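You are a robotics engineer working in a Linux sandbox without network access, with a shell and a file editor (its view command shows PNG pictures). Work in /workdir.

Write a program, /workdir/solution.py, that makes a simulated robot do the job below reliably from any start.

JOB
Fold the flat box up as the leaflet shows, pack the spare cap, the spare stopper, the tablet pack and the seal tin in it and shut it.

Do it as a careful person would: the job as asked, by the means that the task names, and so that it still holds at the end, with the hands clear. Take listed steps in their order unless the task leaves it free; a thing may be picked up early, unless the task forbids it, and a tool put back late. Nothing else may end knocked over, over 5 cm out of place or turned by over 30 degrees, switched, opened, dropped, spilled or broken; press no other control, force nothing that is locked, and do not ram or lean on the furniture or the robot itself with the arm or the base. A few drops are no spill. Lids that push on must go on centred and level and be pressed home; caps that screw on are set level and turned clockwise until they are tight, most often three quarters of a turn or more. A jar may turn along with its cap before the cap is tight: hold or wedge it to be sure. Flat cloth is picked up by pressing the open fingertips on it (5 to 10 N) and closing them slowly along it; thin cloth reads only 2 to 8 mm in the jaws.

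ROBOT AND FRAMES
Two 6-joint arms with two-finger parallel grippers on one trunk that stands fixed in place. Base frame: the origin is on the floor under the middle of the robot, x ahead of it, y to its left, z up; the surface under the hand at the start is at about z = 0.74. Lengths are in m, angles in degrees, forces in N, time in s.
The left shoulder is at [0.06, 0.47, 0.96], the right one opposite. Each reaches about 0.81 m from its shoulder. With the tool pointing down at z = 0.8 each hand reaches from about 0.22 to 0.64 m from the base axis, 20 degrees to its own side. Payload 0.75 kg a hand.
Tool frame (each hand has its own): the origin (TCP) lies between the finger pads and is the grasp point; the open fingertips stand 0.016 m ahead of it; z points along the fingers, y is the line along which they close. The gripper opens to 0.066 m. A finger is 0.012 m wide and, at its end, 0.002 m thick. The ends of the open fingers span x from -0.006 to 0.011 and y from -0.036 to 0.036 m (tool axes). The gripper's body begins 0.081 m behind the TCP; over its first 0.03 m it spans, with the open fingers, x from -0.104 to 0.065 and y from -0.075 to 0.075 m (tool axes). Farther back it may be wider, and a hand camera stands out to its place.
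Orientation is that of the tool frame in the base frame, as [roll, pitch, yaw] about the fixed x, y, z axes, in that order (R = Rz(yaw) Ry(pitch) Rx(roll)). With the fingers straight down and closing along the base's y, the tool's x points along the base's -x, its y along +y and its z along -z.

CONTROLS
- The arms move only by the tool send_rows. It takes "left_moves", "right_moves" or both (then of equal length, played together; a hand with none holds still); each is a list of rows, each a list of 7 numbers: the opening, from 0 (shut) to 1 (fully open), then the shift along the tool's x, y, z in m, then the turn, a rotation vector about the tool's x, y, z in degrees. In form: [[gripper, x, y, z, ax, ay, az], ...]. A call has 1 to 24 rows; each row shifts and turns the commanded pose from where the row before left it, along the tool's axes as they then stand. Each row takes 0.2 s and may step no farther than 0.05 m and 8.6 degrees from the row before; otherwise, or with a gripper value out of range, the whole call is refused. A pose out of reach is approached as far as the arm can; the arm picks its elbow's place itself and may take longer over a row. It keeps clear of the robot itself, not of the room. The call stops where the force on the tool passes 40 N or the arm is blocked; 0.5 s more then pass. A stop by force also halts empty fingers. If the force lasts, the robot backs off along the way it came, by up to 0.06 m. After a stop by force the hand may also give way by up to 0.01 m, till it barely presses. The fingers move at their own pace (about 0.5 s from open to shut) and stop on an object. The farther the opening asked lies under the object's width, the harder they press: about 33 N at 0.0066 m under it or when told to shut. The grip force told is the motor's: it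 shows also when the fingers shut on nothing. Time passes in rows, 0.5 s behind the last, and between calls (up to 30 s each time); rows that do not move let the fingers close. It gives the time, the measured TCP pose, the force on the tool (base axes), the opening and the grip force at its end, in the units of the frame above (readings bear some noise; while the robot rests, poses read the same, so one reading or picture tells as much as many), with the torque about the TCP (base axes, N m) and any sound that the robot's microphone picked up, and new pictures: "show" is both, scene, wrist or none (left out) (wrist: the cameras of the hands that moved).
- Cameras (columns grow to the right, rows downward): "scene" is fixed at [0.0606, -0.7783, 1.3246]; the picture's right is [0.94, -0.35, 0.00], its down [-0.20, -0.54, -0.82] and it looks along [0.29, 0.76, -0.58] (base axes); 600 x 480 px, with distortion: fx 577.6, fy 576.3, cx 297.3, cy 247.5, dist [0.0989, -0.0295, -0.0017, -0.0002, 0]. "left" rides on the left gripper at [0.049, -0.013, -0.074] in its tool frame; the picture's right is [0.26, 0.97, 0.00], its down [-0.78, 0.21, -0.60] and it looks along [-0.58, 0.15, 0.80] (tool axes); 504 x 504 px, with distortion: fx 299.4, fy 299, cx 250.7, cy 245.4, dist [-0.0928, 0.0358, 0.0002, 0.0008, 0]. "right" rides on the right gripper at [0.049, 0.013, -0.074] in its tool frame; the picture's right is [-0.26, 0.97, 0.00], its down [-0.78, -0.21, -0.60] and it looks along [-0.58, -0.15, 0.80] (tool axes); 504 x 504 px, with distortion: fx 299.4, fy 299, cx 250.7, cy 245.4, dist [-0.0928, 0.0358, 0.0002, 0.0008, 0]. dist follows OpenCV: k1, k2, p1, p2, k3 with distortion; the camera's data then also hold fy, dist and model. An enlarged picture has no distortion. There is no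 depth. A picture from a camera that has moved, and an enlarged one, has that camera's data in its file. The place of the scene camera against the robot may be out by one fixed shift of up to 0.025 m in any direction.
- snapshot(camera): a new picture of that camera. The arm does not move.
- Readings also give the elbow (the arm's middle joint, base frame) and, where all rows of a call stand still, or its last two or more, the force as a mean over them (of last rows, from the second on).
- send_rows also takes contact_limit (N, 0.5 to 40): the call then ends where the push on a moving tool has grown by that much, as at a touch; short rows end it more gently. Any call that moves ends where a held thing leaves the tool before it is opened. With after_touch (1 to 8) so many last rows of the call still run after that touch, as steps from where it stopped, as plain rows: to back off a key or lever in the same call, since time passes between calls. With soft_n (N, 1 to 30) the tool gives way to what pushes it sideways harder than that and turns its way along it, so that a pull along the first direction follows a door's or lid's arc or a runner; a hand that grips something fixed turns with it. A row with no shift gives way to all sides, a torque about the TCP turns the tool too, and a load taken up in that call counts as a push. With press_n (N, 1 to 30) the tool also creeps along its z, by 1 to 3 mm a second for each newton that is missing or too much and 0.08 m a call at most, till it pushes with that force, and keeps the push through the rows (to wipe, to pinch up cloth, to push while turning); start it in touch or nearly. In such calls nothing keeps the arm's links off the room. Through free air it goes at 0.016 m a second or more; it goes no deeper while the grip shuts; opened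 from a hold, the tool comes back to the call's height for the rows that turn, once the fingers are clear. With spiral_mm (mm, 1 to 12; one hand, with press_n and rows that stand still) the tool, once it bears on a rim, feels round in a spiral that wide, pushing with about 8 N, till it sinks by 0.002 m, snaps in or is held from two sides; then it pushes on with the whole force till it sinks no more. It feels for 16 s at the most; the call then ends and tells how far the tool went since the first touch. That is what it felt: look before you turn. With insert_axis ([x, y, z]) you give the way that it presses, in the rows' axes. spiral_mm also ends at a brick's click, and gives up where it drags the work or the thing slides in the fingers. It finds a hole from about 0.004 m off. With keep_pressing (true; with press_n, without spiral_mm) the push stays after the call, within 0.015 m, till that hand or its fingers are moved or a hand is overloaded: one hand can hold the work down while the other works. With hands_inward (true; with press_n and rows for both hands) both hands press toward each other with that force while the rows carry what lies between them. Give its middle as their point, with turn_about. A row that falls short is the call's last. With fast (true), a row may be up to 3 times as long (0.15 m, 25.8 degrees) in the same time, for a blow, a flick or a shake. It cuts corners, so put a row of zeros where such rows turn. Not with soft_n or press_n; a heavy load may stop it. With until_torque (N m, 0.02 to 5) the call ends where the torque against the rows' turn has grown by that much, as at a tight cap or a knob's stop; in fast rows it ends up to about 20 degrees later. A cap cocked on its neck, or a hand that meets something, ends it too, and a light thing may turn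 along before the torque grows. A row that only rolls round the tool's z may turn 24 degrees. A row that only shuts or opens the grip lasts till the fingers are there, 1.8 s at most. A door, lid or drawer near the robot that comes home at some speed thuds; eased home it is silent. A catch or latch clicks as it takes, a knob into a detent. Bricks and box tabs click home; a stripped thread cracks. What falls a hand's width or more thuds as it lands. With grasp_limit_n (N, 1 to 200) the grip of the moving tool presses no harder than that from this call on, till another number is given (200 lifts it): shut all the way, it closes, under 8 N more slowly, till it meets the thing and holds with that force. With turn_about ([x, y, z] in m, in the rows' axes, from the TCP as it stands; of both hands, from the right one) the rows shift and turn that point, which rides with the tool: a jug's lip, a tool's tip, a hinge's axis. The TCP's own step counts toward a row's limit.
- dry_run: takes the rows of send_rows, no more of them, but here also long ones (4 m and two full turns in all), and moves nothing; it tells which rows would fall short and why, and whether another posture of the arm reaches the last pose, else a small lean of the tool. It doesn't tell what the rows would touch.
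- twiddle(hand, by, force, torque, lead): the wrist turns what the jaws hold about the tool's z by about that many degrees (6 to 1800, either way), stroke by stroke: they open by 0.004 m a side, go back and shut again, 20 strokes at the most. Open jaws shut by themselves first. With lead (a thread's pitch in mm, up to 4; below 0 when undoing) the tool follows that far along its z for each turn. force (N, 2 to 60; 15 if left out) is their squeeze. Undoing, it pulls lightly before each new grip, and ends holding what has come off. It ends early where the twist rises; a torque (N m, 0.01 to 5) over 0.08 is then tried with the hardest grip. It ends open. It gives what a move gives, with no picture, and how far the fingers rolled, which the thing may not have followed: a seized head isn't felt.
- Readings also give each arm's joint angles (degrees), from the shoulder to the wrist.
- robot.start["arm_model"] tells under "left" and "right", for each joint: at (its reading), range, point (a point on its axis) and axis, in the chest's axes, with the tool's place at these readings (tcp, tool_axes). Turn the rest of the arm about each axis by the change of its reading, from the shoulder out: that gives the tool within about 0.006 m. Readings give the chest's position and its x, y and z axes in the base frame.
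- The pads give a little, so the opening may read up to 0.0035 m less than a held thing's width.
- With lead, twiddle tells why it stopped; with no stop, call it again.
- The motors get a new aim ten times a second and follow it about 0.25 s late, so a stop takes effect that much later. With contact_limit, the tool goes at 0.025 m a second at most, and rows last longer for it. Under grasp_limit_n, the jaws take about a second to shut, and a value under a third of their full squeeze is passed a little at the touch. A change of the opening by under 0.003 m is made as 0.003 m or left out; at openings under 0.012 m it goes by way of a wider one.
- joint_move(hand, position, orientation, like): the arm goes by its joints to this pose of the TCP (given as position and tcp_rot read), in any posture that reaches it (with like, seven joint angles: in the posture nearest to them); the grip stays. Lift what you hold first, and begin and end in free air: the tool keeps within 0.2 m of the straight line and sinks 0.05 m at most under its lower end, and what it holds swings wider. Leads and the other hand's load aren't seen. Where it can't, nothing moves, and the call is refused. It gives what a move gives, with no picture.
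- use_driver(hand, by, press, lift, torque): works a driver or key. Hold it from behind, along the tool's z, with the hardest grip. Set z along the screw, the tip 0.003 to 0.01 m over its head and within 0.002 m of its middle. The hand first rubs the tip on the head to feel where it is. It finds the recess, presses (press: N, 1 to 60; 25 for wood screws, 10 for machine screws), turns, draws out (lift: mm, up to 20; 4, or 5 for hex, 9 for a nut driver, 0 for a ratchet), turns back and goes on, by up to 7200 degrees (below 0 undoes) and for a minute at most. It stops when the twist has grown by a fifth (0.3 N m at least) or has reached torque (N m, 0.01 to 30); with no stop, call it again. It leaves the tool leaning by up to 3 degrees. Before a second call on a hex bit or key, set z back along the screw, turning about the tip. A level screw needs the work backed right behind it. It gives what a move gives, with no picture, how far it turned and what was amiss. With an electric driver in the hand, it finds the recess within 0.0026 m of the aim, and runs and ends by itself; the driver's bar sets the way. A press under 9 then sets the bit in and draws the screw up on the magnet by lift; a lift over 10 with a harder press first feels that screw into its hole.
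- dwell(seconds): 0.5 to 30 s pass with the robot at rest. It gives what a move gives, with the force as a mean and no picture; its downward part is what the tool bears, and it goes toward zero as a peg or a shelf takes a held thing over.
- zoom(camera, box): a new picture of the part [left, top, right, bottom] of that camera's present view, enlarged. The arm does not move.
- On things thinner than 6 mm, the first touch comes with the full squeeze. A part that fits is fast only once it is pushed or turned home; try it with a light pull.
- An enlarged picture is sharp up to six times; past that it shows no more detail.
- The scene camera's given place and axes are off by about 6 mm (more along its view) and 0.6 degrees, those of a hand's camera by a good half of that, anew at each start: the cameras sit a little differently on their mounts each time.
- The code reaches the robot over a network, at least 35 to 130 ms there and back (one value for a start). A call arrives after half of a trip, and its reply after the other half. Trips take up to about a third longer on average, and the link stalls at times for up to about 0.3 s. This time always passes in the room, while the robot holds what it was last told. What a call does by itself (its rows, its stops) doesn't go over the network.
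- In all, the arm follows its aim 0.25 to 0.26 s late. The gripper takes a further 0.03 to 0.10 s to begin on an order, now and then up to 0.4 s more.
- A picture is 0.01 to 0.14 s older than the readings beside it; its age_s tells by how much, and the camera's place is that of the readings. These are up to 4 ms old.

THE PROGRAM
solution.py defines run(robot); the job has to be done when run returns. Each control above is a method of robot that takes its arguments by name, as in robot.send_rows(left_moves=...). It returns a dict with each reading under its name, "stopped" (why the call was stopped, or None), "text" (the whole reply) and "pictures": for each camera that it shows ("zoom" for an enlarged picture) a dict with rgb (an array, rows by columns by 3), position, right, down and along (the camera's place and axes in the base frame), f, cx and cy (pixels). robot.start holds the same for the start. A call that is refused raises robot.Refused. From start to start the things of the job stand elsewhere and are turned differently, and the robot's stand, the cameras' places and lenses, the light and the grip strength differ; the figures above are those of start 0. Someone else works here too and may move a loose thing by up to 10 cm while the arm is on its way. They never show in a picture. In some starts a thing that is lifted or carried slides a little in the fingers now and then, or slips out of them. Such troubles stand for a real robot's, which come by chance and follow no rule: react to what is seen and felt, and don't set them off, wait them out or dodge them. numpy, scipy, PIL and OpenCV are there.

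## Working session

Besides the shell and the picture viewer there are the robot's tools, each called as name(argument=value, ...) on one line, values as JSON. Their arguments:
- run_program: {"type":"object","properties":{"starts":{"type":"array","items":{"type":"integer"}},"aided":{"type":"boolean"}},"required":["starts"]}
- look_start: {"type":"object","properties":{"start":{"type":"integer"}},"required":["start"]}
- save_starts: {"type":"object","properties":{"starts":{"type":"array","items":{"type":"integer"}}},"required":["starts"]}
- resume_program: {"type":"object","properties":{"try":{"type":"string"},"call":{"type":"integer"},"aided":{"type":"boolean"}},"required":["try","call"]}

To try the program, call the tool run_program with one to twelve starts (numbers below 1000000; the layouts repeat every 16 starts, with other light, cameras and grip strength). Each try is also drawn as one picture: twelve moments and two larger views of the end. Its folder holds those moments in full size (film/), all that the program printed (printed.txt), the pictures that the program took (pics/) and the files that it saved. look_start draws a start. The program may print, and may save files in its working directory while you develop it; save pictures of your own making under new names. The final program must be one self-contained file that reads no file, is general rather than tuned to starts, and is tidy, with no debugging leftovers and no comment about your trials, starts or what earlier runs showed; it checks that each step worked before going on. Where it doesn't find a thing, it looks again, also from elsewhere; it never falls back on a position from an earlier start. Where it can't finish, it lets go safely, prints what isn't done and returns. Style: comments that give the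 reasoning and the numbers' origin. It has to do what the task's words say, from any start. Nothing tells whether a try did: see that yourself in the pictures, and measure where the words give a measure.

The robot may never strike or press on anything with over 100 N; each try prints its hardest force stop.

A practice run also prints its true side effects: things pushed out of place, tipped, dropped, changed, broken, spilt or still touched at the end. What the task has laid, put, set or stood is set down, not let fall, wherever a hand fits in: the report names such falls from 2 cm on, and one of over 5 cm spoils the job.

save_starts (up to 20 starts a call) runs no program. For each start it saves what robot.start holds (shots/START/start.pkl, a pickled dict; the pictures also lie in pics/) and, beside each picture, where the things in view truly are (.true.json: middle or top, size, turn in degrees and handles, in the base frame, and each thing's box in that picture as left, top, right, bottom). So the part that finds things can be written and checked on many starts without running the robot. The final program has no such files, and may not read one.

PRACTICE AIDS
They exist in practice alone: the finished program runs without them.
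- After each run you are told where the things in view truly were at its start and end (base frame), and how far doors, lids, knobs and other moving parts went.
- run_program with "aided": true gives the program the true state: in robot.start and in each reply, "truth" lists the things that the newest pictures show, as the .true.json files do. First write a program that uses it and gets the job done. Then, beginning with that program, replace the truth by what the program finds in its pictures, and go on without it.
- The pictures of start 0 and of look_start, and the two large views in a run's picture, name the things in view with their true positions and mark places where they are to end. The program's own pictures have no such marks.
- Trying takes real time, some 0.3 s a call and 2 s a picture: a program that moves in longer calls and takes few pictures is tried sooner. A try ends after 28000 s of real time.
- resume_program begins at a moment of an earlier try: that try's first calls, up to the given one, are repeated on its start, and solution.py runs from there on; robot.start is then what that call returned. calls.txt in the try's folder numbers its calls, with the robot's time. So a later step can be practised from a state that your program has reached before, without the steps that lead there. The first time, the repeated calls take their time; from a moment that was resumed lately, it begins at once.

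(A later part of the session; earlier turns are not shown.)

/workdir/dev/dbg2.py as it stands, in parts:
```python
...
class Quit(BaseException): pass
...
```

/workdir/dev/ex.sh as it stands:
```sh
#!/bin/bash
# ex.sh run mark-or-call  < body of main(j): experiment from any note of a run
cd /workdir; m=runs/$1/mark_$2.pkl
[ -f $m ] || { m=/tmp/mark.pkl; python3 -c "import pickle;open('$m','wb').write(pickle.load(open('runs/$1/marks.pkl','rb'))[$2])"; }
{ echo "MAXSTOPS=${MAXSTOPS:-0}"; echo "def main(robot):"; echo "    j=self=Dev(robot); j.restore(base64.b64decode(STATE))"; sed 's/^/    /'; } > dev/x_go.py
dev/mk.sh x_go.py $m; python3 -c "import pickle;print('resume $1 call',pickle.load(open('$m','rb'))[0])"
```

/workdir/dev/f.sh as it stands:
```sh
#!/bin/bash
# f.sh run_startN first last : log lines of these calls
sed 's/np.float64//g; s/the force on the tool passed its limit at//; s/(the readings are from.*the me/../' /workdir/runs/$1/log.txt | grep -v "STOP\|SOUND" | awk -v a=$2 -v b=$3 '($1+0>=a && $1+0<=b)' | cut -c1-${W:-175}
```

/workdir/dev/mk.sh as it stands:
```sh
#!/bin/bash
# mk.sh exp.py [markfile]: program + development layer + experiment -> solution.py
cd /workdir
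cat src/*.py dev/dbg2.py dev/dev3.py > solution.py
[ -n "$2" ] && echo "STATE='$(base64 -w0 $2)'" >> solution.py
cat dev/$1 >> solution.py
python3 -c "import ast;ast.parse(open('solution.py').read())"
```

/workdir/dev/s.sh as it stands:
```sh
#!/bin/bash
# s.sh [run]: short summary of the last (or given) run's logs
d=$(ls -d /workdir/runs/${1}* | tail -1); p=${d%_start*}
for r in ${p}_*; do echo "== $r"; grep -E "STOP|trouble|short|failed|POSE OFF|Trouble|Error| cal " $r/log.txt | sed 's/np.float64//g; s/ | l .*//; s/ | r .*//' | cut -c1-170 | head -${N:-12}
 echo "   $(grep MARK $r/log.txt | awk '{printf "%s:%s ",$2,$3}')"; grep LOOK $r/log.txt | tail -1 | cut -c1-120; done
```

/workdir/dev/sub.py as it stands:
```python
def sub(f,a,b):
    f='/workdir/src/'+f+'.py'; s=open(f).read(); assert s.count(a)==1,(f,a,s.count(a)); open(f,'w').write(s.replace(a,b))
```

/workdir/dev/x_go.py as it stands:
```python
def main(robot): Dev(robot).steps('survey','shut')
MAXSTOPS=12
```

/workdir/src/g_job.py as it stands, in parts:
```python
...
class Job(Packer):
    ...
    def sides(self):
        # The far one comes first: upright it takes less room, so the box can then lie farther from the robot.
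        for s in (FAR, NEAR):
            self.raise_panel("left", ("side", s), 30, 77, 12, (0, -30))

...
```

run_program(starts=[9,11,12,14,15,23], aided=true)

```text
start 9: the program ran to its end; ended at 1554 s after 645 calls; force stops 0; side effects: none; picture: runs/077_start9/film.png
truly, at the start (base frame, m): flat box middle [0.377, 0.015, 0.741], turned 146.0 degrees; spare cap middle [0.48, 0.215, 0.752], turned -104.0 degrees; flat box inside top [0.376, 0.014, 0.743], turned 146.0 degrees; spare stopper middle [0.323, 0.345, 0.753], turned -115.0 degrees; tablet pack middle [0.417, -0.319, 0.75], turned 32.0 degrees; seal tin middle [0.44, -0.419, 0.749], turned 129.0 degrees; flat box right front ear middle [0.338, 0.159, 0.741], turned to -0.0 degrees (shut 90.0, open 0.0); flat box wall top middle [0.444, 0.115, 0.741], turned to -0.0 degrees (shut 90.0, open 0.0); flat box inner wall middle [0.458, 0.136, 0.741], turned to 0.0 degrees (shut 90.0, open 0.0); flat box front wall middle [0.43, 0.095, 0.741], turned to -0.0 degrees (shut 90.0, open 0.0); flat box lid middle [0.273, -0.14, 0.741], turned to 0.0 degrees (shut 90.0, open 0.0); flat box right side middle [0.283, 0.078, 0.741], turned to 0.0 degrees (shut 90.0, open 0.0); flat box left lid wing middle [0.357, -0.199, 0.741], turned to 0.0 degrees (shut 90.0, open 0.0); flat box back wall middle [0.323, -0.064, 0.741], turned to -0.0 degrees (shut 90.0, open 0.0); flat box left back ear middle [0.418, -0.127, 0.741], turned to 0.0 degrees (shut 90.0, open 0.0); flat box lid flap middle [0.225, -0.211, 0.741], turned to 0.0 degrees (shut 90.0, open 0.0)
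truly, at the end (base frame, m): flat box inside top [0.403, 0.04, 0.743], turned -178.0 degrees; flat box wall top middle [0.401, 0.112, 0.785], turned to 88.2 degrees (shut 90.0, open 0.0); flat box front wall middle [0.401, 0.116, 0.763], turned to 89.3 degrees (shut 90.0, open 0.0); flat box inner wall middle [0.401, 0.108, 0.764], turned to 90.9 degrees (shut 90.0, open 0.0); flat box lid flap middle [0.401, 0.104, 0.761], turned to 84.1 degrees (shut 90.0, open 0.0); flat box back wall middle [0.405, -0.034, 0.763], turned to 87.3 degrees (shut 90.0, open 0.0); flat box lid middle [0.403, 0.034, 0.781], turned to 95.4 degrees (shut 90.0, open 0.0); flat box right lid wing middle [0.319, 0.034, 0.765], turned to 98.5 degrees (shut 90.0, open 0.0); flat box right side middle [0.312, 0.038, 0.763], turned to 89.7 degrees (shut 90.0, open 0.0); flat box left side middle [0.495, 0.044, 0.763], turned to 89.7 degrees (shut 90.0, open 0.0); box leaflet middle [0.69, -0.093, 0.873], turned -81.0 degrees
truly, parts that move: flat box right front ear turns from 90 (shut) to 0 (open) degrees: -0 at the start, -0.2 to 151.9 on the way, 89.5 at the end; flat box wall top turns from 90 (shut) to 0 (open) degrees: -0 at the start, -0 to 90 on the way, 88.2 at the end; flat box inner wall turns from 90 (shut) to 0 (open) degrees: 0 at the start, 0 to 110.8 on the way, 90.9 at the end; flat box front wall turns from 90 (shut) to 0 (open) degrees: -0 at the start, -0.1 to 90.7 on the way, 89.3 at the end; flat box lid turns from 90 (shut) to 0 (open) degrees: 0 at the start, -0.3 to 95.4 on the way, 95.4 at the end; flat box right side turns from 90 (shut) to 0 (open) degrees: 0 at the start, 0 to 134.2 on the way, 89.7 at the end; flat box left lid wing turns from 90 (shut) to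 0 (open) degrees: 0 at the start, 0 to 172 on the way, 100 at the end; flat box back wall turns from 90 (shut) to 0 (open) degrees: -0 at the start, -0.1 to 90.6 on the way, 87.3 at the end

start 11: the program ran to its end; ended at 1557 s after 650 calls; force stops 0; side effects: none; picture: runs/077_start11/film.png
truly, at the start (base frame, m): flat box middle [0.335, -0.06, 0.741], turned 144.0 degrees; spare cap middle [0.437, 0.304, 0.752], turned -21.0 degrees; flat box inside top [0.334, -0.061, 0.743], turned 144.0 degrees; spare stopper middle [0.473, 0.177, 0.753], turned 8.0 degrees; tablet pack middle [0.52, -0.399, 0.75], turned 26.0 degrees; seal tin middle [0.303, -0.39, 0.749], turned -85.0 degrees; flat box left back ear middle [0.37, -0.203, 0.741], turned to 0.0 degrees (shut 90.0, open 0.0); flat box left side middle [0.426, -0.127, 0.741], turned to 0.0 degrees (shut 90.0, open 0.0); flat box left lid wing middle [0.307, -0.274, 0.741], turned to 0.0 degrees (shut 90.0, open 0.0); flat box back wall middle [0.278, -0.137, 0.741], turned to -0.0 degrees (shut 90.0, open 0.0); flat box lid middle [0.225, -0.21, 0.741], turned to -0.0 degrees (shut 90.0, open 0.0); flat box left front ear middle [0.484, -0.048, 0.741], turned to -0.0 degrees (shut 90.0, open 0.0); flat box right front ear middle [0.301, 0.086, 0.741], turned to -0.0 degrees (shut 90.0, open 0.0); flat box right side middle [0.243, 0.007, 0.741], turned to 0.0 degrees (shut 90.0, open 0.0); flat box front wall middle [0.391, 0.017, 0.741], turned to -0.0 degrees (shut 90.0, open 0.0); flat box lid flap middle [0.174, -0.28, 0.741], turned to 0.0 degrees (shut 90.0, open 0.0)
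truly, at the end (base frame, m): flat box inside top [0.403, 0.043, 0.743], turned 179.0 degrees; flat box wall top middle [0.404, 0.116, 0.785], turned to 85.7 degrees (shut 90.0, open 0.0); flat box front wall middle [0.404, 0.119, 0.763], turned to 89.3 degrees (shut 90.0, open 0.0); flat box inner wall middle [0.404, 0.112, 0.764], turned to 93.3 degrees (shut 90.0, open 0.0); flat box lid flap middle [0.404, 0.107, 0.761], turned to 84.1 degrees (shut 90.0, open 0.0); flat box lid middle [0.403, 0.038, 0.781], turned to 95.4 degrees (shut 90.0, open 0.0); flat box back wall middle [0.402, -0.031, 0.763], turned to 87.3 degrees (shut 90.0, open 0.0); flat box right side middle [0.311, 0.046, 0.763], turned to 89.7 degrees (shut 90.0, open 0.0); flat box left side middle [0.495, 0.043, 0.763], turned to 89.7 degrees (shut 90.0, open 0.0); box leaflet middle [0.729, -0.024, 0.873], turned -76.0 degrees
truly, parts that move: flat box left back ear turns from 90 (shut) to 0 (open) degrees: 0 at the start, -1.3 to 148.8 on the way, 89.4 at the end; flat box left side turns from 90 (shut) to 0 (open) degrees: 0 at the start, 0 to 134.7 on the way, 89.7 at the end; flat box left lid wing turns from 90 (shut) to 0 (open) degrees: 0 at the start, 0 to 172 on the way, 99.8 at the end; flat box back wall turns from 90 (shut) to 0 (open) degrees: -0 at the start, -0.1 to 90.6 on the way, 87.3 at the end; flat box lid turns from 90 (shut) to 0 (open) degrees: -0 at the start, -0.2 to 95.4 on the way, 95.4 at the end; flat box left front ear turns from 90 (shut) to 0 (open) degrees: -0 at the start, -1.3 to 146.7 on the way, 89.5 at the end; flat box right front ear turns from 90 (shut) to 0 (open) degrees: -0 at the start, -0 to 151.7 on the way, 89.5 at the end; flat box right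 side turns from 90 (shut) to 0 (open) degrees: 0 at the start, 0 to 132.1 on the way, 89.7 at the end

start 12: the program ran to its end; ended at 1551 s after 642 calls; force stops 0; side effects: none; picture: runs/077_start12/film.png
truly, at the start (base frame, m): flat box middle [0.457, -0.029, 0.741], turned -153.0 degrees; spare cap middle [0.534, 0.375, 0.752], turned -80.0 degrees; flat box inside top [0.458, -0.03, 0.743], turned -153.0 degrees; spare stopper middle [0.29, 0.368, 0.753], turned 57.0 degrees; tablet pack middle [0.464, -0.368, 0.75], turned -80.0 degrees; seal tin middle [0.334, -0.224, 0.749], turned -11.0 degrees; flat box right side middle [0.356, -0.079, 0.741], turned to 0.0 degrees (shut 90.0, open 0.0); flat box right front ear middle [0.312, 0.008, 0.741], turned to -0.0 degrees (shut 90.0, open 0.0); flat box right back ear middle [0.399, -0.164, 0.741], turned to 0.0 degrees (shut 90.0, open 0.0); flat box inner wall middle [0.392, 0.101, 0.741], turned to 0.0 degrees (shut 90.0, open 0.0); flat box wall top middle [0.403, 0.079, 0.741], turned to -0.0 degrees (shut 90.0, open 0.0); flat box front wall middle [0.414, 0.057, 0.741], turned to -0.0 degrees (shut 90.0, open 0.0); flat box back wall middle [0.5, -0.114, 0.741], turned to -0.0 degrees (shut 90.0, open 0.0); flat box right lid wing middle [0.45, -0.244, 0.741], turned to 0.0 degrees (shut 90.0, open 0.0); flat box left front ear middle [0.514, 0.11, 0.741], turned to -0.0 degrees (shut 90.0, open 0.0); flat box lid middle [0.541, -0.195, 0.741], turned to 0.0 degrees (shut 90.0, open 0.0)
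truly, at the end (base frame, m): flat box inside top [0.387, 0.06, 0.743], turned -176.0 degrees; flat box wall top middle [0.382, 0.132, 0.785], turned to 84.6 degrees (shut 90.0, open 0.0); flat box front wall middle [0.382, 0.135, 0.763], turned to 89.3 degrees (shut 90.0, open 0.0); flat box inner wall middle [0.383, 0.128, 0.764], turned to 94.4 degrees (shut 90.0, open 0.0); flat box lid flap middle [0.383, 0.124, 0.761], turned to 84.1 degrees (shut 90.0, open 0.0); flat box lid middle [0.387, 0.054, 0.781], turned to 95.4 degrees (shut 90.0, open 0.0); flat box back wall middle [0.392, -0.014, 0.763], turned to 87.3 degrees (shut 90.0, open 0.0); flat box right lid wing middle [0.302, 0.051, 0.765], turned to 96.1 degrees (shut 90.0, open 0.0); flat box right side middle [0.295, 0.056, 0.763], turned to 89.7 degrees (shut 90.0, open 0.0); flat box left lid wing middle [0.471, 0.062, 0.765], turned to 99.5 degrees (shut 90.0, open 0.0); flat box left side middle [0.478, 0.067, 0.763], turned to 89.7 degrees (shut 90.0, open 0.0)
truly, parts that move: flat box right side turns from 90 (shut) to 0 (open) degrees: 0 at the start, 0 to 134.1 on the way, 89.7 at the end; flat box right front ear turns from 90 (shut) to 0 (open) degrees: -0 at the start, -0.1 to 152.9 on the way, 89.5 at the end; flat box right back ear turns from 90 (shut) to 0 (open) degrees: 0 at the start, 0 to 152.6 on the way, 89.4 at the end; flat box inner wall turns from 90 (shut) to 0 (open) degrees: 0 at the start, 0 to 110.5 on the way, 94.4 at the end; flat box wall top turns from 90 (shut) to 0 (open) degrees: -0 at the start, -0 to 86.3 on the way, 84.6 at the end; flat box front wall turns from 90 (shut) to 0 (open) degrees: -0 at the start, -0.1 to 90.7 on the way, 89.3 at the end;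 flat box back wall turns from 90 (shut) to 0 (open) degrees: -0 at the start, -0.3 to 90.6 on the way, 87.3 at the end; flat box right lid wing turns from 90 (shut) to 0 (open) degrees: 0 at the start, 0 to 166.5 on the way, 96.1 at the end

start 14: the program ran to its end; ended at 1453 s after 614 calls; force stops 0; side effects: none; picture: runs/077_start14/film.png
truly, at the start (base frame, m): flat box middle [0.32, 0.095, 0.741], turned 179.0 degrees; spare cap middle [0.437, 0.374, 0.752], turned -96.0 degrees; flat box inside top [0.32, 0.093, 0.743], turned 179.0 degrees; spare stopper middle [0.349, 0.306, 0.753], turned 18.0 degrees; tablet pack middle [0.481, -0.312, 0.75], turned 36.0 degrees; seal tin middle [0.369, -0.273, 0.749], turned 58.0 degrees; flat box front wall middle [0.322, 0.191, 0.741], turned to -0.0 degrees (shut 90.0, open 0.0); flat box wall top middle [0.322, 0.216, 0.741], turned to -0.0 degrees (shut 90.0, open 0.0); flat box inner wall middle [0.323, 0.24, 0.741], turned to 0.0 degrees (shut 90.0, open 0.0); flat box left front ear middle [0.435, 0.191, 0.741], turned to -0.0 degrees (shut 90.0, open 0.0); flat box left side middle [0.433, 0.093, 0.741], turned to 0.0 degrees (shut 90.0, open 0.0); flat box right front ear middle [0.209, 0.195, 0.741], turned to -0.0 degrees (shut 90.0, open 0.0); flat box lid middle [0.317, -0.091, 0.741], turned to 0.0 degrees (shut 90.0, open 0.0); flat box left lid wing middle [0.42, -0.096, 0.741], turned to 0.0 degrees (shut 90.0, open 0.0); flat box back wall middle [0.319, -0.001, 0.741], turned to -0.0 degrees (shut 90.0, open 0.0); flat box lid flap middle [0.316, -0.177, 0.741], turned to 0.0 degrees (shut 90.0, open 0.0)
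truly, at the end (base frame, m): flat box inside top [0.408, 0.048, 0.743], turned -179.0 degrees; flat box wall top middle [0.408, 0.12, 0.785], turned to 84.9 degrees (shut 90.0, open 0.0); flat box front wall middle [0.407, 0.124, 0.763], turned to 89.3 degrees (shut 90.0, open 0.0); flat box inner wall middle [0.408, 0.117, 0.764], turned to 94.1 degrees (shut 90.0, open 0.0); flat box lid flap middle [0.408, 0.112, 0.761], turned to 84.1 degrees (shut 90.0, open 0.0); flat box lid middle [0.409, 0.042, 0.781], turned to 95.4 degrees (shut 90.0, open 0.0); flat box back wall middle [0.409, -0.026, 0.763], turned to 87.3 degrees (shut 90.0, open 0.0); flat box right lid wing middle [0.324, 0.043, 0.765], turned to 98.2 degrees (shut 90.0, open 0.0); flat box right side middle [0.317, 0.048, 0.763], turned to 89.7 degrees (shut 90.0, open 0.0); flat box left side middle [0.5, 0.051, 0.763], turned to 89.7 degrees (shut 90.0, open 0.0); box leaflet middle [0.738, -0.056, 0.873], turned -83.0 degrees
truly, parts that move: flat box front wall turns from 90 (shut) to 0 (open) degrees: -0 at the start, -0.1 to 90.7 on the way, 89.3 at the end; flat box wall top turns from 90 (shut) to 0 (open) degrees: -0 at the start, -0 to 87 on the way, 84.9 at the end; flat box inner wall turns from 90 (shut) to 0 (open) degrees: 0 at the start, 0 to 110.5 on the way, 94.1 at the end; flat box left front ear turns from 90 (shut) to 0 (open) degrees: -0 at the start, -0 to 147.3 on the way, 89.5 at the end; flat box left side turns from 90 (shut) to 0 (open) degrees: 0 at the start, 0 to 134.1 on the way, 89.7 at the end; flat box right front ear turns from 90 (shut) to 0 (open) degrees: -0 at the start, -4.9 to 153.7 on the way, 89.5 at the end; flat box lid turns from 90 (shut) to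 0 (open) degrees: 0 at the start, -0.2 to 95.4 on the way, 95.4 at the end; flat box left lid wing turns from 90 (shut) to 0 (open) degrees: 0 at the start, 0 to 172 on the way, 99.9 at the end

start 15: the program ran to its end; ended at 1752 s after 724 calls; force stops 0; side effects: none; picture: runs/077_start15/film.png
truly, at the start (base frame, m): flat box middle [0.387, 0.037, 0.741], turned 149.0 degrees; spare cap middle [0.317, 0.375, 0.752], turned 177.0 degrees; flat box inside top [0.386, 0.035, 0.743], turned 149.0 degrees; spare stopper middle [0.575, 0.308, 0.753], turned 76.0 degrees; tablet pack middle [0.389, -0.321, 0.75], turned 32.0 degrees; seal tin middle [0.525, -0.23, 0.749], turned 106.0 degrees; flat box lid middle [0.292, -0.124, 0.741], turned to -0.0 degrees (shut 90.0, open 0.0); flat box back wall middle [0.338, -0.046, 0.741], turned to -0.0 degrees (shut 90.0, open 0.0); flat box left lid wing middle [0.38, -0.179, 0.741], turned to 0.0 degrees (shut 90.0, open 0.0); flat box right front ear middle [0.339, 0.178, 0.741], turned to -0.0 degrees (shut 90.0, open 0.0); flat box left back ear middle [0.436, -0.103, 0.741], turned to 0.0 degrees (shut 90.0, open 0.0); flat box right side middle [0.289, 0.094, 0.741], turned to 0.0 degrees (shut 90.0, open 0.0); flat box lid flap middle [0.248, -0.198, 0.741], turned to 0.0 degrees (shut 90.0, open 0.0); flat box right lid wing middle [0.202, -0.074, 0.741], turned to 0.0 degrees (shut 90.0, open 0.0); flat box front wall middle [0.435, 0.119, 0.741], turned to -0.0 degrees (shut 90.0, open 0.0); flat box wall top middle [0.448, 0.141, 0.741], turned to -0.0 degrees (shut 90.0, open 0.0)
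truly, at the end (base frame, m): flat box inside top [0.408, 0.049, 0.743], turned -179.0 degrees; flat box wall top middle [0.406, 0.122, 0.785], turned to 87.7 degrees (shut 90.0, open 0.0); flat box front wall middle [0.406, 0.125, 0.763], turned to 89.3 degrees (shut 90.0, open 0.0); flat box inner wall middle [0.407, 0.118, 0.764], turned to 91.4 degrees (shut 90.0, open 0.0); flat box lid flap middle [0.407, 0.113, 0.761], turned to 84.1 degrees (shut 90.0, open 0.0); flat box lid middle [0.408, 0.044, 0.781], turned to 95.4 degrees (shut 90.0, open 0.0); flat box back wall middle [0.41, -0.024, 0.763], turned to 87.3 degrees (shut 90.0, open 0.0); flat box right side middle [0.316, 0.049, 0.763], turned to 89.6 degrees (shut 90.0, open 0.0); flat box left side middle [0.5, 0.053, 0.763], turned to 89.6 degrees (shut 90.0, open 0.0)
truly, parts that move: flat box lid turns from 90 (shut) to 0 (open) degrees: -0 at the start, -0.2 to 95.4 on the way, 95.4 at the end; flat box back wall turns from 90 (shut) to 0 (open) degrees: -0 at the start, -0.1 to 90.6 on the way, 87.3 at the end; flat box left lid wing turns from 90 (shut) to 0 (open) degrees: 0 at the start, 0 to 172 on the way, 100.1 at the end; flat box right front ear turns from 90 (shut) to 0 (open) degrees: -0 at the start, -0 to 154.3 on the way, 89.5 at the end; flat box left back ear turns from 90 (shut) to 0 (open) degrees: 0 at the start, -1 to 150 on the way, 89.4 at the end; flat box right side turns from 90 (shut) to 0 (open) degrees: 0 at the start, 0 to 133.3 on the way, 89.6 at the end; flat box lid flap turns from 90 (shut) to 0 (open) degrees: 0 at the start, 0 to 108 on the way, 84.1 at the end; flat box right lid wing turns from 90 (shut) to 0 (open) degrees: 0 at the start, 0 to 171.6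 on the way, 99.1 at the end

start 23: the program ran to its end; ended at 1587 s after 666 calls; force stops 1, the hardest at 40 N; side effects: none; picture: runs/077_start23/film.png
truly, at the start (base frame, m): flat box middle [0.262, 0.054, 0.741], turned -142.0 degrees; spare cap middle [0.294, 0.502, 0.752], turned -33.0 degrees; flat box inside top [0.263, 0.052, 0.743], turned -142.0 degrees; spare stopper middle [0.512, 0.422, 0.753], turned -165.0 degrees; tablet pack middle [0.311, -0.273, 0.75], turned 162.0 degrees; seal tin middle [0.468, -0.297, 0.749], turned -6.0 degrees; flat box lid middle [0.377, -0.093, 0.741], turned to 0.0 degrees (shut 90.0, open 0.0); flat box back wall middle [0.321, -0.022, 0.741], turned to -0.0 degrees (shut 90.0, open 0.0); flat box right lid wing middle [0.297, -0.159, 0.741], turned to 0.0 degrees (shut 90.0, open 0.0); flat box left lid wing middle [0.46, -0.031, 0.741], turned to 0.0 degrees (shut 90.0, open 0.0); flat box lid flap middle [0.43, -0.16, 0.741], turned to 0.0 degrees (shut 90.0, open 0.0); flat box right back ear middle [0.232, -0.091, 0.741], turned to 0.0 degrees (shut 90.0, open 0.0); flat box left back ear middle [0.409, 0.049, 0.741], turned to 0.0 degrees (shut 90.0, open 0.0); flat box left side middle [0.351, 0.124, 0.741], turned to 0.0 degrees (shut 90.0, open 0.0); flat box left front ear middle [0.29, 0.2, 0.741], turned to -0.0 degrees (shut 90.0, open 0.0); flat box front wall middle [0.202, 0.129, 0.741], turned to -0.0 degrees (shut 90.0, open 0.0)
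truly, at the end (base frame, m): flat box inside top [0.404, 0.046, 0.743], turned -177.0 degrees; flat box wall top middle [0.4, 0.119, 0.785], turned to 87.0 degrees (shut 90.0, open 0.0); flat box front wall middle [0.4, 0.122, 0.763], turned to 89.3 degrees (shut 90.0, open 0.0); flat box inner wall middle [0.4, 0.115, 0.764], turned to 92.1 degrees (shut 90.0, open 0.0); flat box lid flap middle [0.401, 0.111, 0.761], turned to 84.1 degrees (shut 90.0, open 0.0); flat box lid middle [0.404, 0.041, 0.781], turned to 95.4 degrees (shut 90.0, open 0.0); flat box back wall middle [0.407, -0.027, 0.763], turned to 87.3 degrees (shut 90.0, open 0.0); flat box right side middle [0.312, 0.043, 0.763], turned to 89.6 degrees (shut 90.0, open 0.0); flat box left side middle [0.495, 0.052, 0.763], turned to 89.6 degrees (shut 90.0, open 0.0); box leaflet middle [0.683, 0.107, 0.873], turned -74.0 degrees
truly, parts that move: flat box lid turns from 90 (shut) to 0 (open) degrees: 0 at the start, -0.3 to 95.4 on the way, 95.4 at the end; flat box back wall turns from 90 (shut) to 0 (open) degrees: -0 at the start, -0.1 to 90.6 on the way, 87.3 at the end; flat box right lid wing turns from 90 (shut) to 0 (open) degrees: 0 at the start, 0 to 171.4 on the way, 99.3 at the end; flat box left lid wing turns from 90 (shut) to 0 (open) degrees: 0 at the start, 0 to 172 on the way, 100.1 at the end; flat box lid flap turns from 90 (shut) to 0 (open) degrees: 0 at the start, 0 to 106.3 on the way, 84.1 at the end; flat box right back ear turns from 90 (shut) to 0 (open) degrees: 0 at the start, -0.1 to 154.1 on the way, 89.4 at the end; flat box left back ear turns from 90 (shut) to 0 (open) degrees: 0 at the start, 0 to 148.4 on the way, 89.4 at the end; flat box left side turns from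 90 (shut) to 0 (open) degrees: 0 at the start, 0 to 131.8 on the way, 89.6 at the end
```

```bash
cd /workdir; dev/s.sh
```

```text
== /workdir/runs/077_start11
58 cal 22 chi 0.9 blank [335.9 -56.3] -35.7 front 174.0 back [811. 664. 628. 595. 811.] [('ack', [527.0, -394.0]), ('tin', [307.0, -386.0]), ('cap', [435.0, 307.0]), ('pe
   survey:58 clear_table:123 sides:260 ears:323 front:380 wings:467 flap:497 back:545 fill:617 shut:650 
650 LOOK [402.6  51.7] -0.3 back=89 lid=92(95) flap=86
== /workdir/runs/077_start12
58 cal 22 chi 1.2 blank [459.7 -30.1] 26.8 front 228.0 back [811. 811. 685. 664. 682.] [('ack', [468.0, -369.0]), ('tin', [337.0, -225.0]), ('cap', [537.0, 374.0]), ('per
522 LOOK [386.   52.7] 3.1 back=14(10) lid=0 POSE OFF [-2.1 -2.5] 0.3
   survey:58 clear_table:123 sides:280 ears:342 front:398 wings:476 flap:506 back:537 fill:609 shut:642 
642 LOOK [389.5  62.3] 3.6 back=89 lid=92(95) flap=85
== /workdir/runs/077_start14
58 cal 22 chi 1.1 blank [321.9  92.9] -1.5 front 177.0 back [697. 652. 634. 640. 811.] [('ack', [481.0, -318.0]), ('tin', [368.0, -275.0]), ('cap', [443.0, 371.0]), ('per
509 LOOK [409.5  50.1] -0.6 back=43 lid=1 flap=61(56) POSE OFF [-1.  3.] -0.1
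   survey:58 clear_table:123 sides:205 ears:269 front:325 wings:431 flap:461 back:509 fill:581 shut:614 
614 LOOK [409.9  48.6] 0.3 back=89 lid=92(95) flap=85
== /workdir/runs/077_start15
58 cal 22 chi 1.0 blank [381.2  36.2] -30.3 front 216.0 back [811. 712. 673. 637. 811.] [('ack', [386.0, -321.0]), ('tin', [520.0, -229.0]), ('cap', [311.0, 374.0]), ('pe
196 ('trouble', 'the left arm does not reach [507.  59. 739.]') |  | d -0,-1 0
724 LOOK [402.7  53.6] 1.5 back=89(87) lid=91(95) flap=86 POSE OFF [0.7 3.1] -0.2
   survey:58 clear_table:135 sides:339 ears:401 front:458 wings:545 flap:575 back:619 fill:691 shut:724 
724 LOOK [402.7  53.6] 1.5 back=89(87) lid=91(95) flap=86 POSE OFF [0.7 3.1] -0.2
== /workdir/runs/077_start23
58 cal 21 chi 1.2 blank [259.5  50.2] 37.7 front 153.0 back [739. 811. 610. 562. 553.] [('ack', [305.0, -277.0]), ('tin', [462.0, -302.0]), ('cap', [296.0, 501.0]), ('per
   STOP 247 stopped in row 20 (left hand): the force on the tool passed its limit at 40 N (the readings are from after the
247 ('trouble', 'stopped in row 20 (left hand): the force on the tool passed its limit at 40 N (the readings are from after the stop); the commanded pose is now the me') 
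   survey:58 clear_table:108 sides:276 ears:338 front:394 wings:488 flap:518 back:561 fill:633 shut:666 
666 LOOK [400.6  44.2] 2.3 back=89 lid=91(95) flap=86
== /workdir/runs/077_start9
58 cal 22 chi 1.0 blank [374.7  13. ] -34.4 front 174.0 back [619. 595. 574. 811. 811.] [('ack', [412.0, -323.0]), ('tin', [435.0, -422.0]), ('cap', [480.0, 214.0]), ('pe
   survey:58 clear_table:108 sides:248 ears:312 front:368 wings:464 flap:494 back:539 fill:611 shut:645 
645 LOOK [401.   40.1] 1.1 back=88 lid=92(95) flap=86(84)
```

View /workdir/runs/077_start15/film.png

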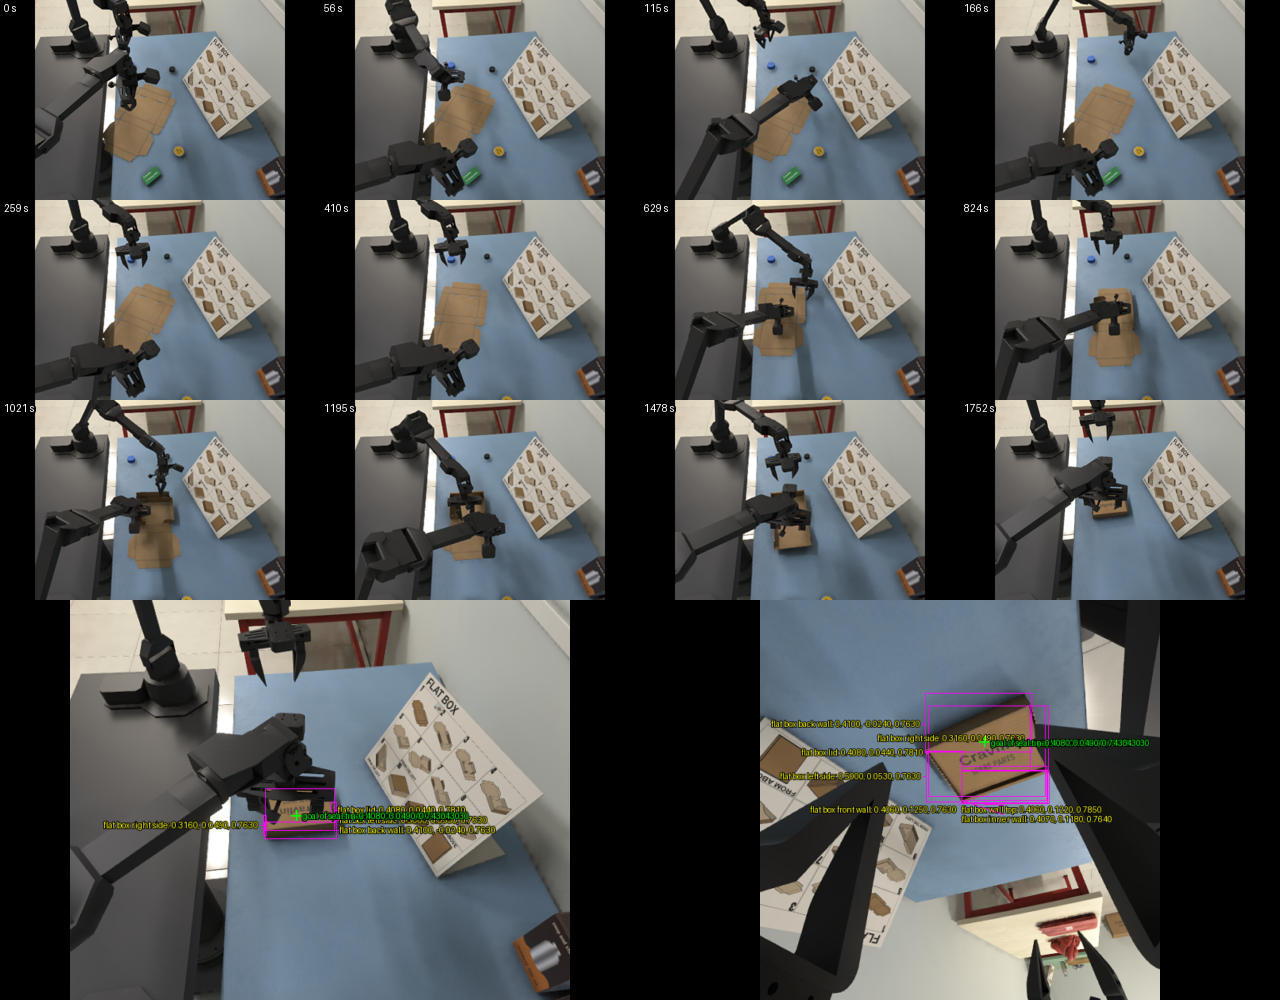

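```bash
cd /workdir; cp -r src src_077; W=150 dev/f.sh 077_start15 130 340 | sed 's/ F [-0-9,]* w/ w/g' | cut -c1-130;  W=190 dev/f.sh 077_start23 225 278
```

```text
135 LOOK [381.4  36.5] -30.3 
135 ('arrange', -65, 25, array([356.,  60.]), 0) |  | d -0,-0 0 | 
142 slid |  | d 17,-7 -21 | l 1,-6,4 e 4,1,-1 w30 r -1,-185,6 e -6,3,1 w29
148 LOOK [374.  54.] -21.5 
148 ('arrange', -65, 25, array([356.,  60.]), 0) |  | d -1,-1 0 | 
155 slid |  | d 14,-2 -17 | l 1,-6,4 e 5,4,-1 w29 r 2,-184,6 e -4,5,1 w32
161 LOOK [370.2  58.9] -17.5 
161 ('arrange', -65, 25, array([356.,  60.]), 0) |  | d 0,-1 0 | 
171 slid |  | d 11,-1 -14 | l -1,-7,4 e 9,4,-1 w30 r 3,-186,5 e 4,4,1 w30
177 LOOK [366.8  58.9] -14.9 
177 ('arrange', -65, 25, array([356.,  60.]), 0) |  | d 0,-1 1 | 
186 slid |  | d 9,-0 -12 | l -0,-7,4 e 11,6,-1 w29 r 2,-185,6 e -3,3,1 w30
192 LOOK [365.3  60.3] -12.7 
196 ('trouble', 'the left arm does not reach [507.  59. 739.]') |  | d -0,-1 0 | l 72,32,2 e -1,2,-1 w65
205 LOOK [365.7  59.8] -12.7 sideF=0
205 ('arrange', -41, 25, array([356.,  60.]), 0) |  | d -1,-1 0 | 
212 slid |  | d 9,2 -10 | l -0,-6,4 e 5,3,-1 w29 r 2,-185,6 e -5,5,1 w31
218 LOOK [365.3  62.8] -11.1 
218 ('arrange', -22, 25, array([356.,  60.]), 0) |  | d -0,-1 1 | 
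225 slid |  | d 6,-0 -8 | l 0,-7,4 e 8,4,-0 w29 r 1,-184,5 e -7,7,1 w31
231 LOOK [362.8  59.9] -8.7 
231 ('arrange', -11, 25, array([356.,  60.]), 0) |  | d -1,-1 0 | 
238 slid |  | d 6,-1 -7 | l 2,-5,4 e 7,3,-1 w29 r 0,-184,5 e -7,2,1 w30
244 LOOK [362.5  59.9] -8.2 
244 ('arrange', -9, 25, array([356.,  60.]), 0) |  | d -0,-1 1 | 
251 slid |  | d 6,1 -6 | l 0,-5,4 e 5,3,-0 w29 r -0,-183,6 e -8,6,1 w31
257 LOOK [362.8  61.6] -7.2 
264 ('squeezed', (-2.5), 0, array([ 2.4, -0.5]), 12.3) |  | d 0,-1 1 | l 81,31,2 e 2,1,-1 w60
266 ('peak', 19.1) | sideF=30 | d 0,0 1 | l 75,31,3 e -1,1,-0 w57
272 LOOK [360.  62.] -6.7 sideF=11
279 edge | sideF=12 | d -1,-0 0 | l 133,31,3 e -2,1,-2 w66 r -0,-30,7 e -0,0,1 w30
281 held | sideF=135 | d -1,-0 0 | l 70,31,27 e -1,1,-1 w66 r -0,-30,7 e -0,0,1 w30
289 LOOK [360.4  61.9] -6.7 sideF=78
289 ('arrange', -14, 25, array([421.,   7.]), 0) | sideF=78 | d -1,-1 0 | 
299 slid |  | d 2,5 -3 | l 6,-5,4 e 30,21,-1 w30 r 3,-187,5 e 3,-11,0 w28
305 LOOK [422.5  12.3] -3.5 
312 ('squeezed', (-2.2), 0, array([2.5, 0. ]), 13.1) |  | d -1,-1 0 | l -80,32,2 e -1,2,-0 w61
314 ('peak', 0.1) | sideN=9 | d 0,-0 0 | l -68,32,1 e 6,2,-2 w45
320 LOOK [425.  11.] -3.4 sideN=9
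328 edge |  | d -0,-0 0 | l -134,31,4 e 1,1,0 w66 r 2,-30,7 e 2,0,0 w30
330 held | sideN=133 | d -0,-1 0 | l -70,27,28 e 1,-3,0 w66 r 2,-30,6 e 2,-0,0 w30
339 LOOK [424.5  10.2] -3.6 sideN=76
232 slid |  | d -10,-1 5 | l -0,-10,5 e -14,-13,0 F -5,-2,10 w32 r 2,-187,4 e 13,-9,-0 F 10,5,6 w28
238 LOOK [404.3  22.9] 4.2 
245 ('squeezed', (-2.2), 0, array([2.8, 0.3]), 13.1) |  | d -1,1 0 | l -80,32,3 e -1,2,-0 F -3,6,26 w60
247 ('trouble', 'stopped in row 20 (left hand):  40 N ..') | sideN=8 | d 2,-1 -1 | l -97,32,27 e 0,0,0 F -0,1,3 w50
257 LOOK [409.4  21.6] 3.5 sideN=8
265 edge |  | d -0,1 0 | l -133,31,3 e 2,1,0 F -12,9,3 w66 r 0,-30,6 e 0,0,-0 F 8,2,22 w31
267 held | sideN=134 | d -0,-0 0 | l -69,29,28 e 1,-1,0 F -5,4,5 w66 r 0,-30,6 e 0,-0,-1 F -1,-1,23 w31
276 LOOK [409.4  21.2] 3.4 sideN=77
```

```bash
cd /workdir; grep -h "slipped\|left the tool" runs/0[5-7]*/log.txt | cut -c1-140 | sort | uniq -c | sort -rn | head -12; grep -l "slipped" runs/*/log.txt; cd dev; python3 t_pack.py 077_start9 077_start11 077_start12 077_start14 077_start15 077_start23 074_start3 074_start4 074_start6 074_start8 | awk '/open/{print $4,$5,$0}' | sed 's/ hand.*thing-hand box/ /; s/z axis.*//' | cut -c1-110 | sort | awk '{print}' | head -50
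```

```text
      1 81 ('trouble', 'stopped in row 7 (right hand): the held thing left the tool; the commanded pose is now the measured one') |  | d 0,0 0 | r -
      1 505 ('trouble', 'stopped in row 5 (left hand): the held thing left the tool; the commanded pose is now the measured one') | front=2 top=71 i
      1    STOP 81 stopped in row 7 (right hand): the held thing left the tool; the commanded pose is now the measured one
      1    STOP 505 stopped in row 5 (left hand): the held thing left the tool; the commanded pose is now the measured one
      1    STOP 425 stopped in row 3 (left hand): the held thing left the tool; the commanded pose is now the measured one
      1    STOP 376 stopped in row 4 (left hand): the held thing left the tool; the commanded pose is now the measured one
      1    STOP 347 stopped in row 2 (left hand): the held thing left the tool; the commanded pose is now the measured one
seal tin    535 r open seal tin  [ 0.3 -2.1] tool [ 2.  -0.3] 
seal tin    541 r open seal tin  [ 0.8 -1.5] tool [ 1.5 -0.8] 
seal tin    557 r open seal tin  [-1.1  0.1] tool [-0.1  1.1] 
seal tin    569 r open seal tin  [0.2 1.9] tool [-1.8 -0.2] 
seal tin    571 r open seal tin  [-1.1 -2.6] tool [2.4 1.1] 
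seal tin    577 r open seal tin  [ 0.4 -1.1] tool [ 1.  -0.4] 
seal tin    593 r open seal tin  [-0.3  1.9] tool [-1.8  0.4] 
seal tin    651 r open seal tin  [-0.2 -0.1] tool [0.1 0.2] 
seal tin    656 r open seal tin  [0.7 1.1] tool [-1.1 -0.7] 
seal tin    688 r open seal tin  [ 0.3 -2. ] tool [ 1.8 -0.3] 
spare cap    551 l open spare cap  [-0.7 -0.4] tool [-0.4 -0.7] 
spare cap    557 l open spare cap  [-0.1  0.2] tool [ 0.2 -0.1] 
spare cap    573 l open spare cap  [0.2 4.3] tool [4.3 0.1] 
spare cap    585 l open spare cap  [0.9 1.1] tool [1.1 0.9] 
spare cap    587 l open spare cap  [-0.1  3.4] tool [ 3.4 -0.1] 
spare cap    593 l open spare cap  [0.3 2. ] tool [2.  0.3] 
spare cap    609 l open spare cap  [0.1 0.9] tool [0.9 0.1] 
spare cap    667 l open spare cap  [-0.7  1.1] tool [ 1.1 -0.7] 
spare cap    672 l open spare cap  [0.1 0.5] tool [0.5 0.1] 
spare cap    704 l open spare cap  [1.1 2. ] tool [2.  1.1] 
spare stopper    566 l open spare stopper  [ 2.7 -0.5] tool [-2.7 -0.5] 
spare stopper    572 l open spare stopper  [ 1.6 -1.1] tool [-1.6 -1.1] 
spare stopper    588 l open spare stopper  [-0.1  0.1] tool [0.1 0.1] 
spare stopper    600 l open spare stopper  [0.9 0.8] tool [-1.   0.8] 
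spare stopper    602 l open spare stopper  [-0.1  0. ] tool [0.1 0. ] 
spare stopper    608 l open spare stopper  [ 0.5 -0.7] tool [-0.5 -0.7] 
spare stopper    624 l open spare stopper  [3.3 0.2] tool [-3.2  0.2] 
spare stopper    682 l open spare stopper  [1.7 0.2] tool [-1.6  0.2] 
spare stopper    687 l open spare stopper  [-0.  -0.4] tool [ 0.  -0.4] 
spare stopper    719 l open spare stopper  [1.5 0.5] tool [-1.5  0.5] 
tablet pack    517 r open tablet pack  [-0.9 -0.6] tool [ 0.9 -0.6] 
tablet pack    523 r open tablet pack  [-2.8 -0.8] tool [ 2.8 -0.8] 
tablet pack    539 r open tablet pack  [-0.6 -0.4] tool [ 0.6 -0.4] 
tablet pack    551 r open tablet pack  [0.4 0.7] tool [-0.4  0.7] 
tablet pack    553 r open tablet pack  [-2.1 -0.2] tool [ 2.1 -0.2] 
tablet pack    559 r open tablet pack  [-1.8 -0.4] tool [ 1.8 -0.4] 
tablet pack    575 r open tablet pack  [ 0.6 -0.5] tool [-0.6 -0.5] 
tablet pack    633 r open tablet pack  [-0.1 -0.8] tool [ 0.1 -0.8] 
tablet pack    638 r open tablet pack  [-0.9  0.2] tool [0.9 0.2] 
tablet pack    670 r open tablet pack  [-3.3  0.7] tool [3.3 0.7] 
```

```bash
cd /workdir; grep -l "STOP 81 stopped in row 7" runs/*/log.txt; f=$(grep -l "STOP 81 stopped in row 7" runs/*/log.txt | head -1); r=$(basename $(dirname $f)); W=200 dev/f.sh $r 60 130; ls runs/$r; cat dev/dbg2.py
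```

```text
runs/067_start7/log.txt
64 ('spare stopper', 'gripped', 37.6, array([1.2, 0.1])) |  | d 0,0 0 | l 423,135,5 e -1,-0,-2 F -3,3,3 w38
79 ('seal tin', 'gripped', 48.6, array([-0. ,  0.5])) |  | d 0,0 0 | r -55,-401,5 e -0,2,-2 F 1,-1,4 w49
81 ('trouble', 'stopped in row 7 (right hand): the held thing left the tool; the commanded pose is now the measured one') |  | d 0,0 0 | r -124,-492,58 e 0,0,0 F -1,2,-1 w29
94 ('seal tin', 'gripped', 48.6, array([-0. ,  0.3])) |  | d 0,0 0 | r -104,-467,6 e -1,1,-1 F 2,-1,5 w49
112 ('tablet pack', 'gripped', 41.0, array([-0.4, -1.8])) |  | d 0,0 0 | r -254,-293,6 e -1,-1,-1 F -3,1,3 w41
123 LOOK [259.   50.1] 37.6 
123 ('arrange', 14, 25, array([372.,  78.]), 0) |  | d 0,-0 0 | 
128 slid |  | d -47,-19 22 | l 24,-15,5 e -13,-9,0 F -12,3,12 w30 r 19,-196,4 e 12,-13,-0 F -4,-2,9 w30
calls.txt
film
film.png
log.txt
looks.pkl
mark_clear_table.pkl
mark_ears.pkl
mark_sides.pkl
mark_survey.pkl
marks.pkl
pics
printed.txt
rec.pkl
solution.py

# ---- development only
import pickle
_LOG = []
def log(*a):
    if not _LOG: _LOG.append(open('log.txt', 'w'))
    print(*a, file=_LOG[0], flush=True)
np.set_printoptions(precision=1, suppress=True, linewidth=170)
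def truth(r): return {t['name'].replace('flat box ', ''): t for t in r.get('truth', [])}
def angles(r):
    T = truth(r)
    return ' '.join(f"{''.join(w[0] for w in n.split())}={t['now']:.0f}" for n, t in sorted(T.items()) if 'now' in t and abs(t['now']) >= .5) + (f"  box {T['flat box']['centre']} {T['flat box']['yaw']} tilt {T['flat box']['tilt']}" if 'flat box' in T else '')
MAXSTOPS = 99
class Quit(BaseException): pass
class Spy:
    def __init__(s, robot): s._r = robot; s.start = robot.start; s.Refused = robot.Refused; s.n = 0; s.rec = []; s.keep('start', {}, robot.start)
    def keep(s, name, kw, r):
        d = {k: v for k, v in r.items() if k not in ('pictures', 'text')}; d['call'] = name; d['n'] = s.n; d['kw'] = kw
        d['pics'] = {c: {k: v for k, v in p.items() if k != 'rgb'} for c, p in r.get('pictures', {}).items()}; s.rec.append(d)
    def __getattr__(s, name):
        def f(**kw):
            r = getattr(s._r, name)(**kw); s.n += 1; s.keep(name, kw, r)
            if r.get('stopped'):
                log('   STOP', s.n, r['stopped'][:110]); s.stops = s.__dict__.get('stops', 0) + 1
                if s.stops > MAXSTOPS: raise Quit()
            for k in r:
                if 'sound' in k or 'heard' in k: log('   SOUND', s.n, k, r[k])
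            return r
        return f
    def save(s): pickle.dump(s.rec, open('rec.pkl', 'wb'))
TN={'front wall':'front','wall top':'top','inner wall':'inner','back wall':'back','lid':'lid','lid flap':'flap'}
for _s,_n in((FAR,'left'),(NEAR,'right')):
    TN.update({_n+' side':('side',_s),_n+' front ear':('front ear',_s),_n+' back ear':('back ear',_s),_n+' lid wing':('wing',_s)})
def true_box(r,old=None):
    T=truth(r); b=T.get('flat box')
    ang=dict(old.angles) if old else {}
    ang.update({TN[n]:t['now'] for n,t in T.items() if n in TN})
    return Box(vec(*b['centre'])*1000,b['yaw']%360-180,ang) if b else old.bent(ang)
STATE=None
def run(robot):
    robot=Spy(robot)
    try: main(robot)
    except Quit: pass
    except Exception:
        import traceback; log(''.join(l for l in traceback.format_exc().splitlines(1) if '^^' not in l and '~~' not in l)[-420:])
    finally: robot.save(); pickle.dump(Dev.marks,open('marks.pkl','wb'))
```

```bash
cd /workdir/dev; python3 - <<'E'
from sub import sub
sub('e_work',"""                options.append((min(spare, 20) - 0.01 * len(options), track))
""","""                # Closer together, the fingers slip when they are to turn the card.
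                options.append((min(spare, 3 * spare, 14) + 0.06 * abs(v + 96) - 0.01 * len(options), track))
""")
E
MAXSTOPS=8 ./ex.sh 077_start15 clear_table <<'E'
def stop(*a,**k): raise Quit()
j.pinch_up=stop
j.sides()
E
```

```text
resume 077_start15 call 135
```

resume_program(try="077_start15", call=135, aided=true)

```text
start 15: the program ran to its end; ended at 324 s after 26 calls; force stops 0; side effects: none; picture: runs/078_start15/film.png
truly, at the start (base frame, m): flat box middle [0.387, 0.037, 0.741], turned 149.0 degrees; spare cap middle [0.317, 0.375, 0.752], turned 177.0 degrees; flat box inside top [0.386, 0.035, 0.743], turned 149.0 degrees; spare stopper middle [0.575, 0.308, 0.753], turned 76.0 degrees; tablet pack middle [0.389, -0.321, 0.75], turned 32.0 degrees; seal tin middle [0.525, -0.23, 0.749], turned 106.0 degrees; flat box lid middle [0.292, -0.124, 0.741], turned to -0.0 degrees (shut 90.0, open 0.0); flat box back wall middle [0.338, -0.046, 0.741], turned to -0.0 degrees (shut 90.0, open 0.0); flat box left lid wing middle [0.38, -0.179, 0.741], turned to 0.0 degrees (shut 90.0, open 0.0); flat box right front ear middle [0.339, 0.178, 0.741], turned to -0.0 degrees (shut 90.0, open 0.0); flat box left back ear middle [0.436, -0.103, 0.741], turned to 0.0 degrees (shut 90.0, open 0.0); flat box right side middle [0.289, 0.094, 0.741], turned to 0.0 degrees (shut 90.0, open 0.0); flat box lid flap middle [0.248, -0.198, 0.741], turned to 0.0 degrees (shut 90.0, open 0.0); flat box right lid wing middle [0.202, -0.074, 0.741], turned to 0.0 degrees (shut 90.0, open 0.0); flat box front wall middle [0.435, 0.119, 0.741], turned to -0.0 degrees (shut 90.0, open 0.0); flat box wall top middle [0.448, 0.141, 0.741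], turned to -0.0 degrees (shut 90.0, open 0.0)
truly, at the end (base frame, m): flat box middle [0.364, 0.063, 0.742], turned 177.0 degrees; spare cap middle [0.319, 0.436, 0.752], turned -169.0 degrees; flat box inside top [0.364, 0.061, 0.743], turned 177.0 degrees; spare stopper middle [0.558, 0.434, 0.753], turned 91.0 degrees; tablet pack middle [0.389, -0.434, 0.75], turned -2.0 degrees; seal tin middle [0.522, -0.435, 0.749], turned 81.0 degrees; flat box lid middle [0.355, -0.124, 0.742], turned to 0.0 degrees (shut 90.0, open 0.0); flat box front wall middle [0.368, 0.158, 0.742], turned to -0.0 degrees (shut 90.0, open 0.0); flat box wall top middle [0.369, 0.183, 0.742], turned to 0.1 degrees (shut 90.0, open 0.0); flat box inner wall middle [0.371, 0.207, 0.742], turned to -0.0 degrees (shut 90.0, open 0.0); flat box back wall middle [0.359, -0.033, 0.742], turned to -0.0 degrees (shut 90.0, open 0.0); flat box lid flap middle [0.351, -0.209, 0.742], turned to 0.1 degrees (shut 90.0, open 0.0); flat box right lid wing middle [0.252, -0.121, 0.742], turned to 0.1 degrees (shut 90.0, open 0.0); flat box right front ear middle [0.255, 0.166, 0.742], turned to 0.0 degrees (shut 90.0, open 0.0); flat box left lid wing middle [0.458, -0.131, 0.742], turned to 0.1 degrees (shut 90.0, open 0.0); flat box left front ear middle [0.481, 0.155, 0.742], turned to 0.0 degrees (shut 90.0, open 0.0)
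truly, parts that move: flat box lid turns from 90 (shut) to 0 (open) degrees: -0 at the start, -0 to -0 on the way, 0 at the end; flat box back wall turns from 90 (shut) to 0 (open) degrees: -0 at the start, -0 to -0 on the way, -0 at the end; flat box left lid wing turns from 90 (shut) to 0 (open) degrees: 0 at the start, 0 to 0.1 on the way, 0.1 at the end; flat box right front ear turns from 90 (shut) to 0 (open) degrees: -0 at the start, -0 to -0 on the way, 0 at the end; flat box left back ear turns from 90 (shut) to 0 (open) degrees: 0 at the start, 0 to 0 on the way, 0 at the end; flat box right side turns from 90 (shut) to 0 (open) degrees: 0 at the start, 0 to 0 on the way, 0 at the end; flat box lid flap turns from 90 (shut) to 0 (open) degrees: 0 at the start, 0 to 0.1 on the way, 0.1 at the end; flat box right lid wing turns from 90 (shut) to 0 (open) degrees: 0 at the start, 0 to 0.1 on the way, 0.1 at the end
```

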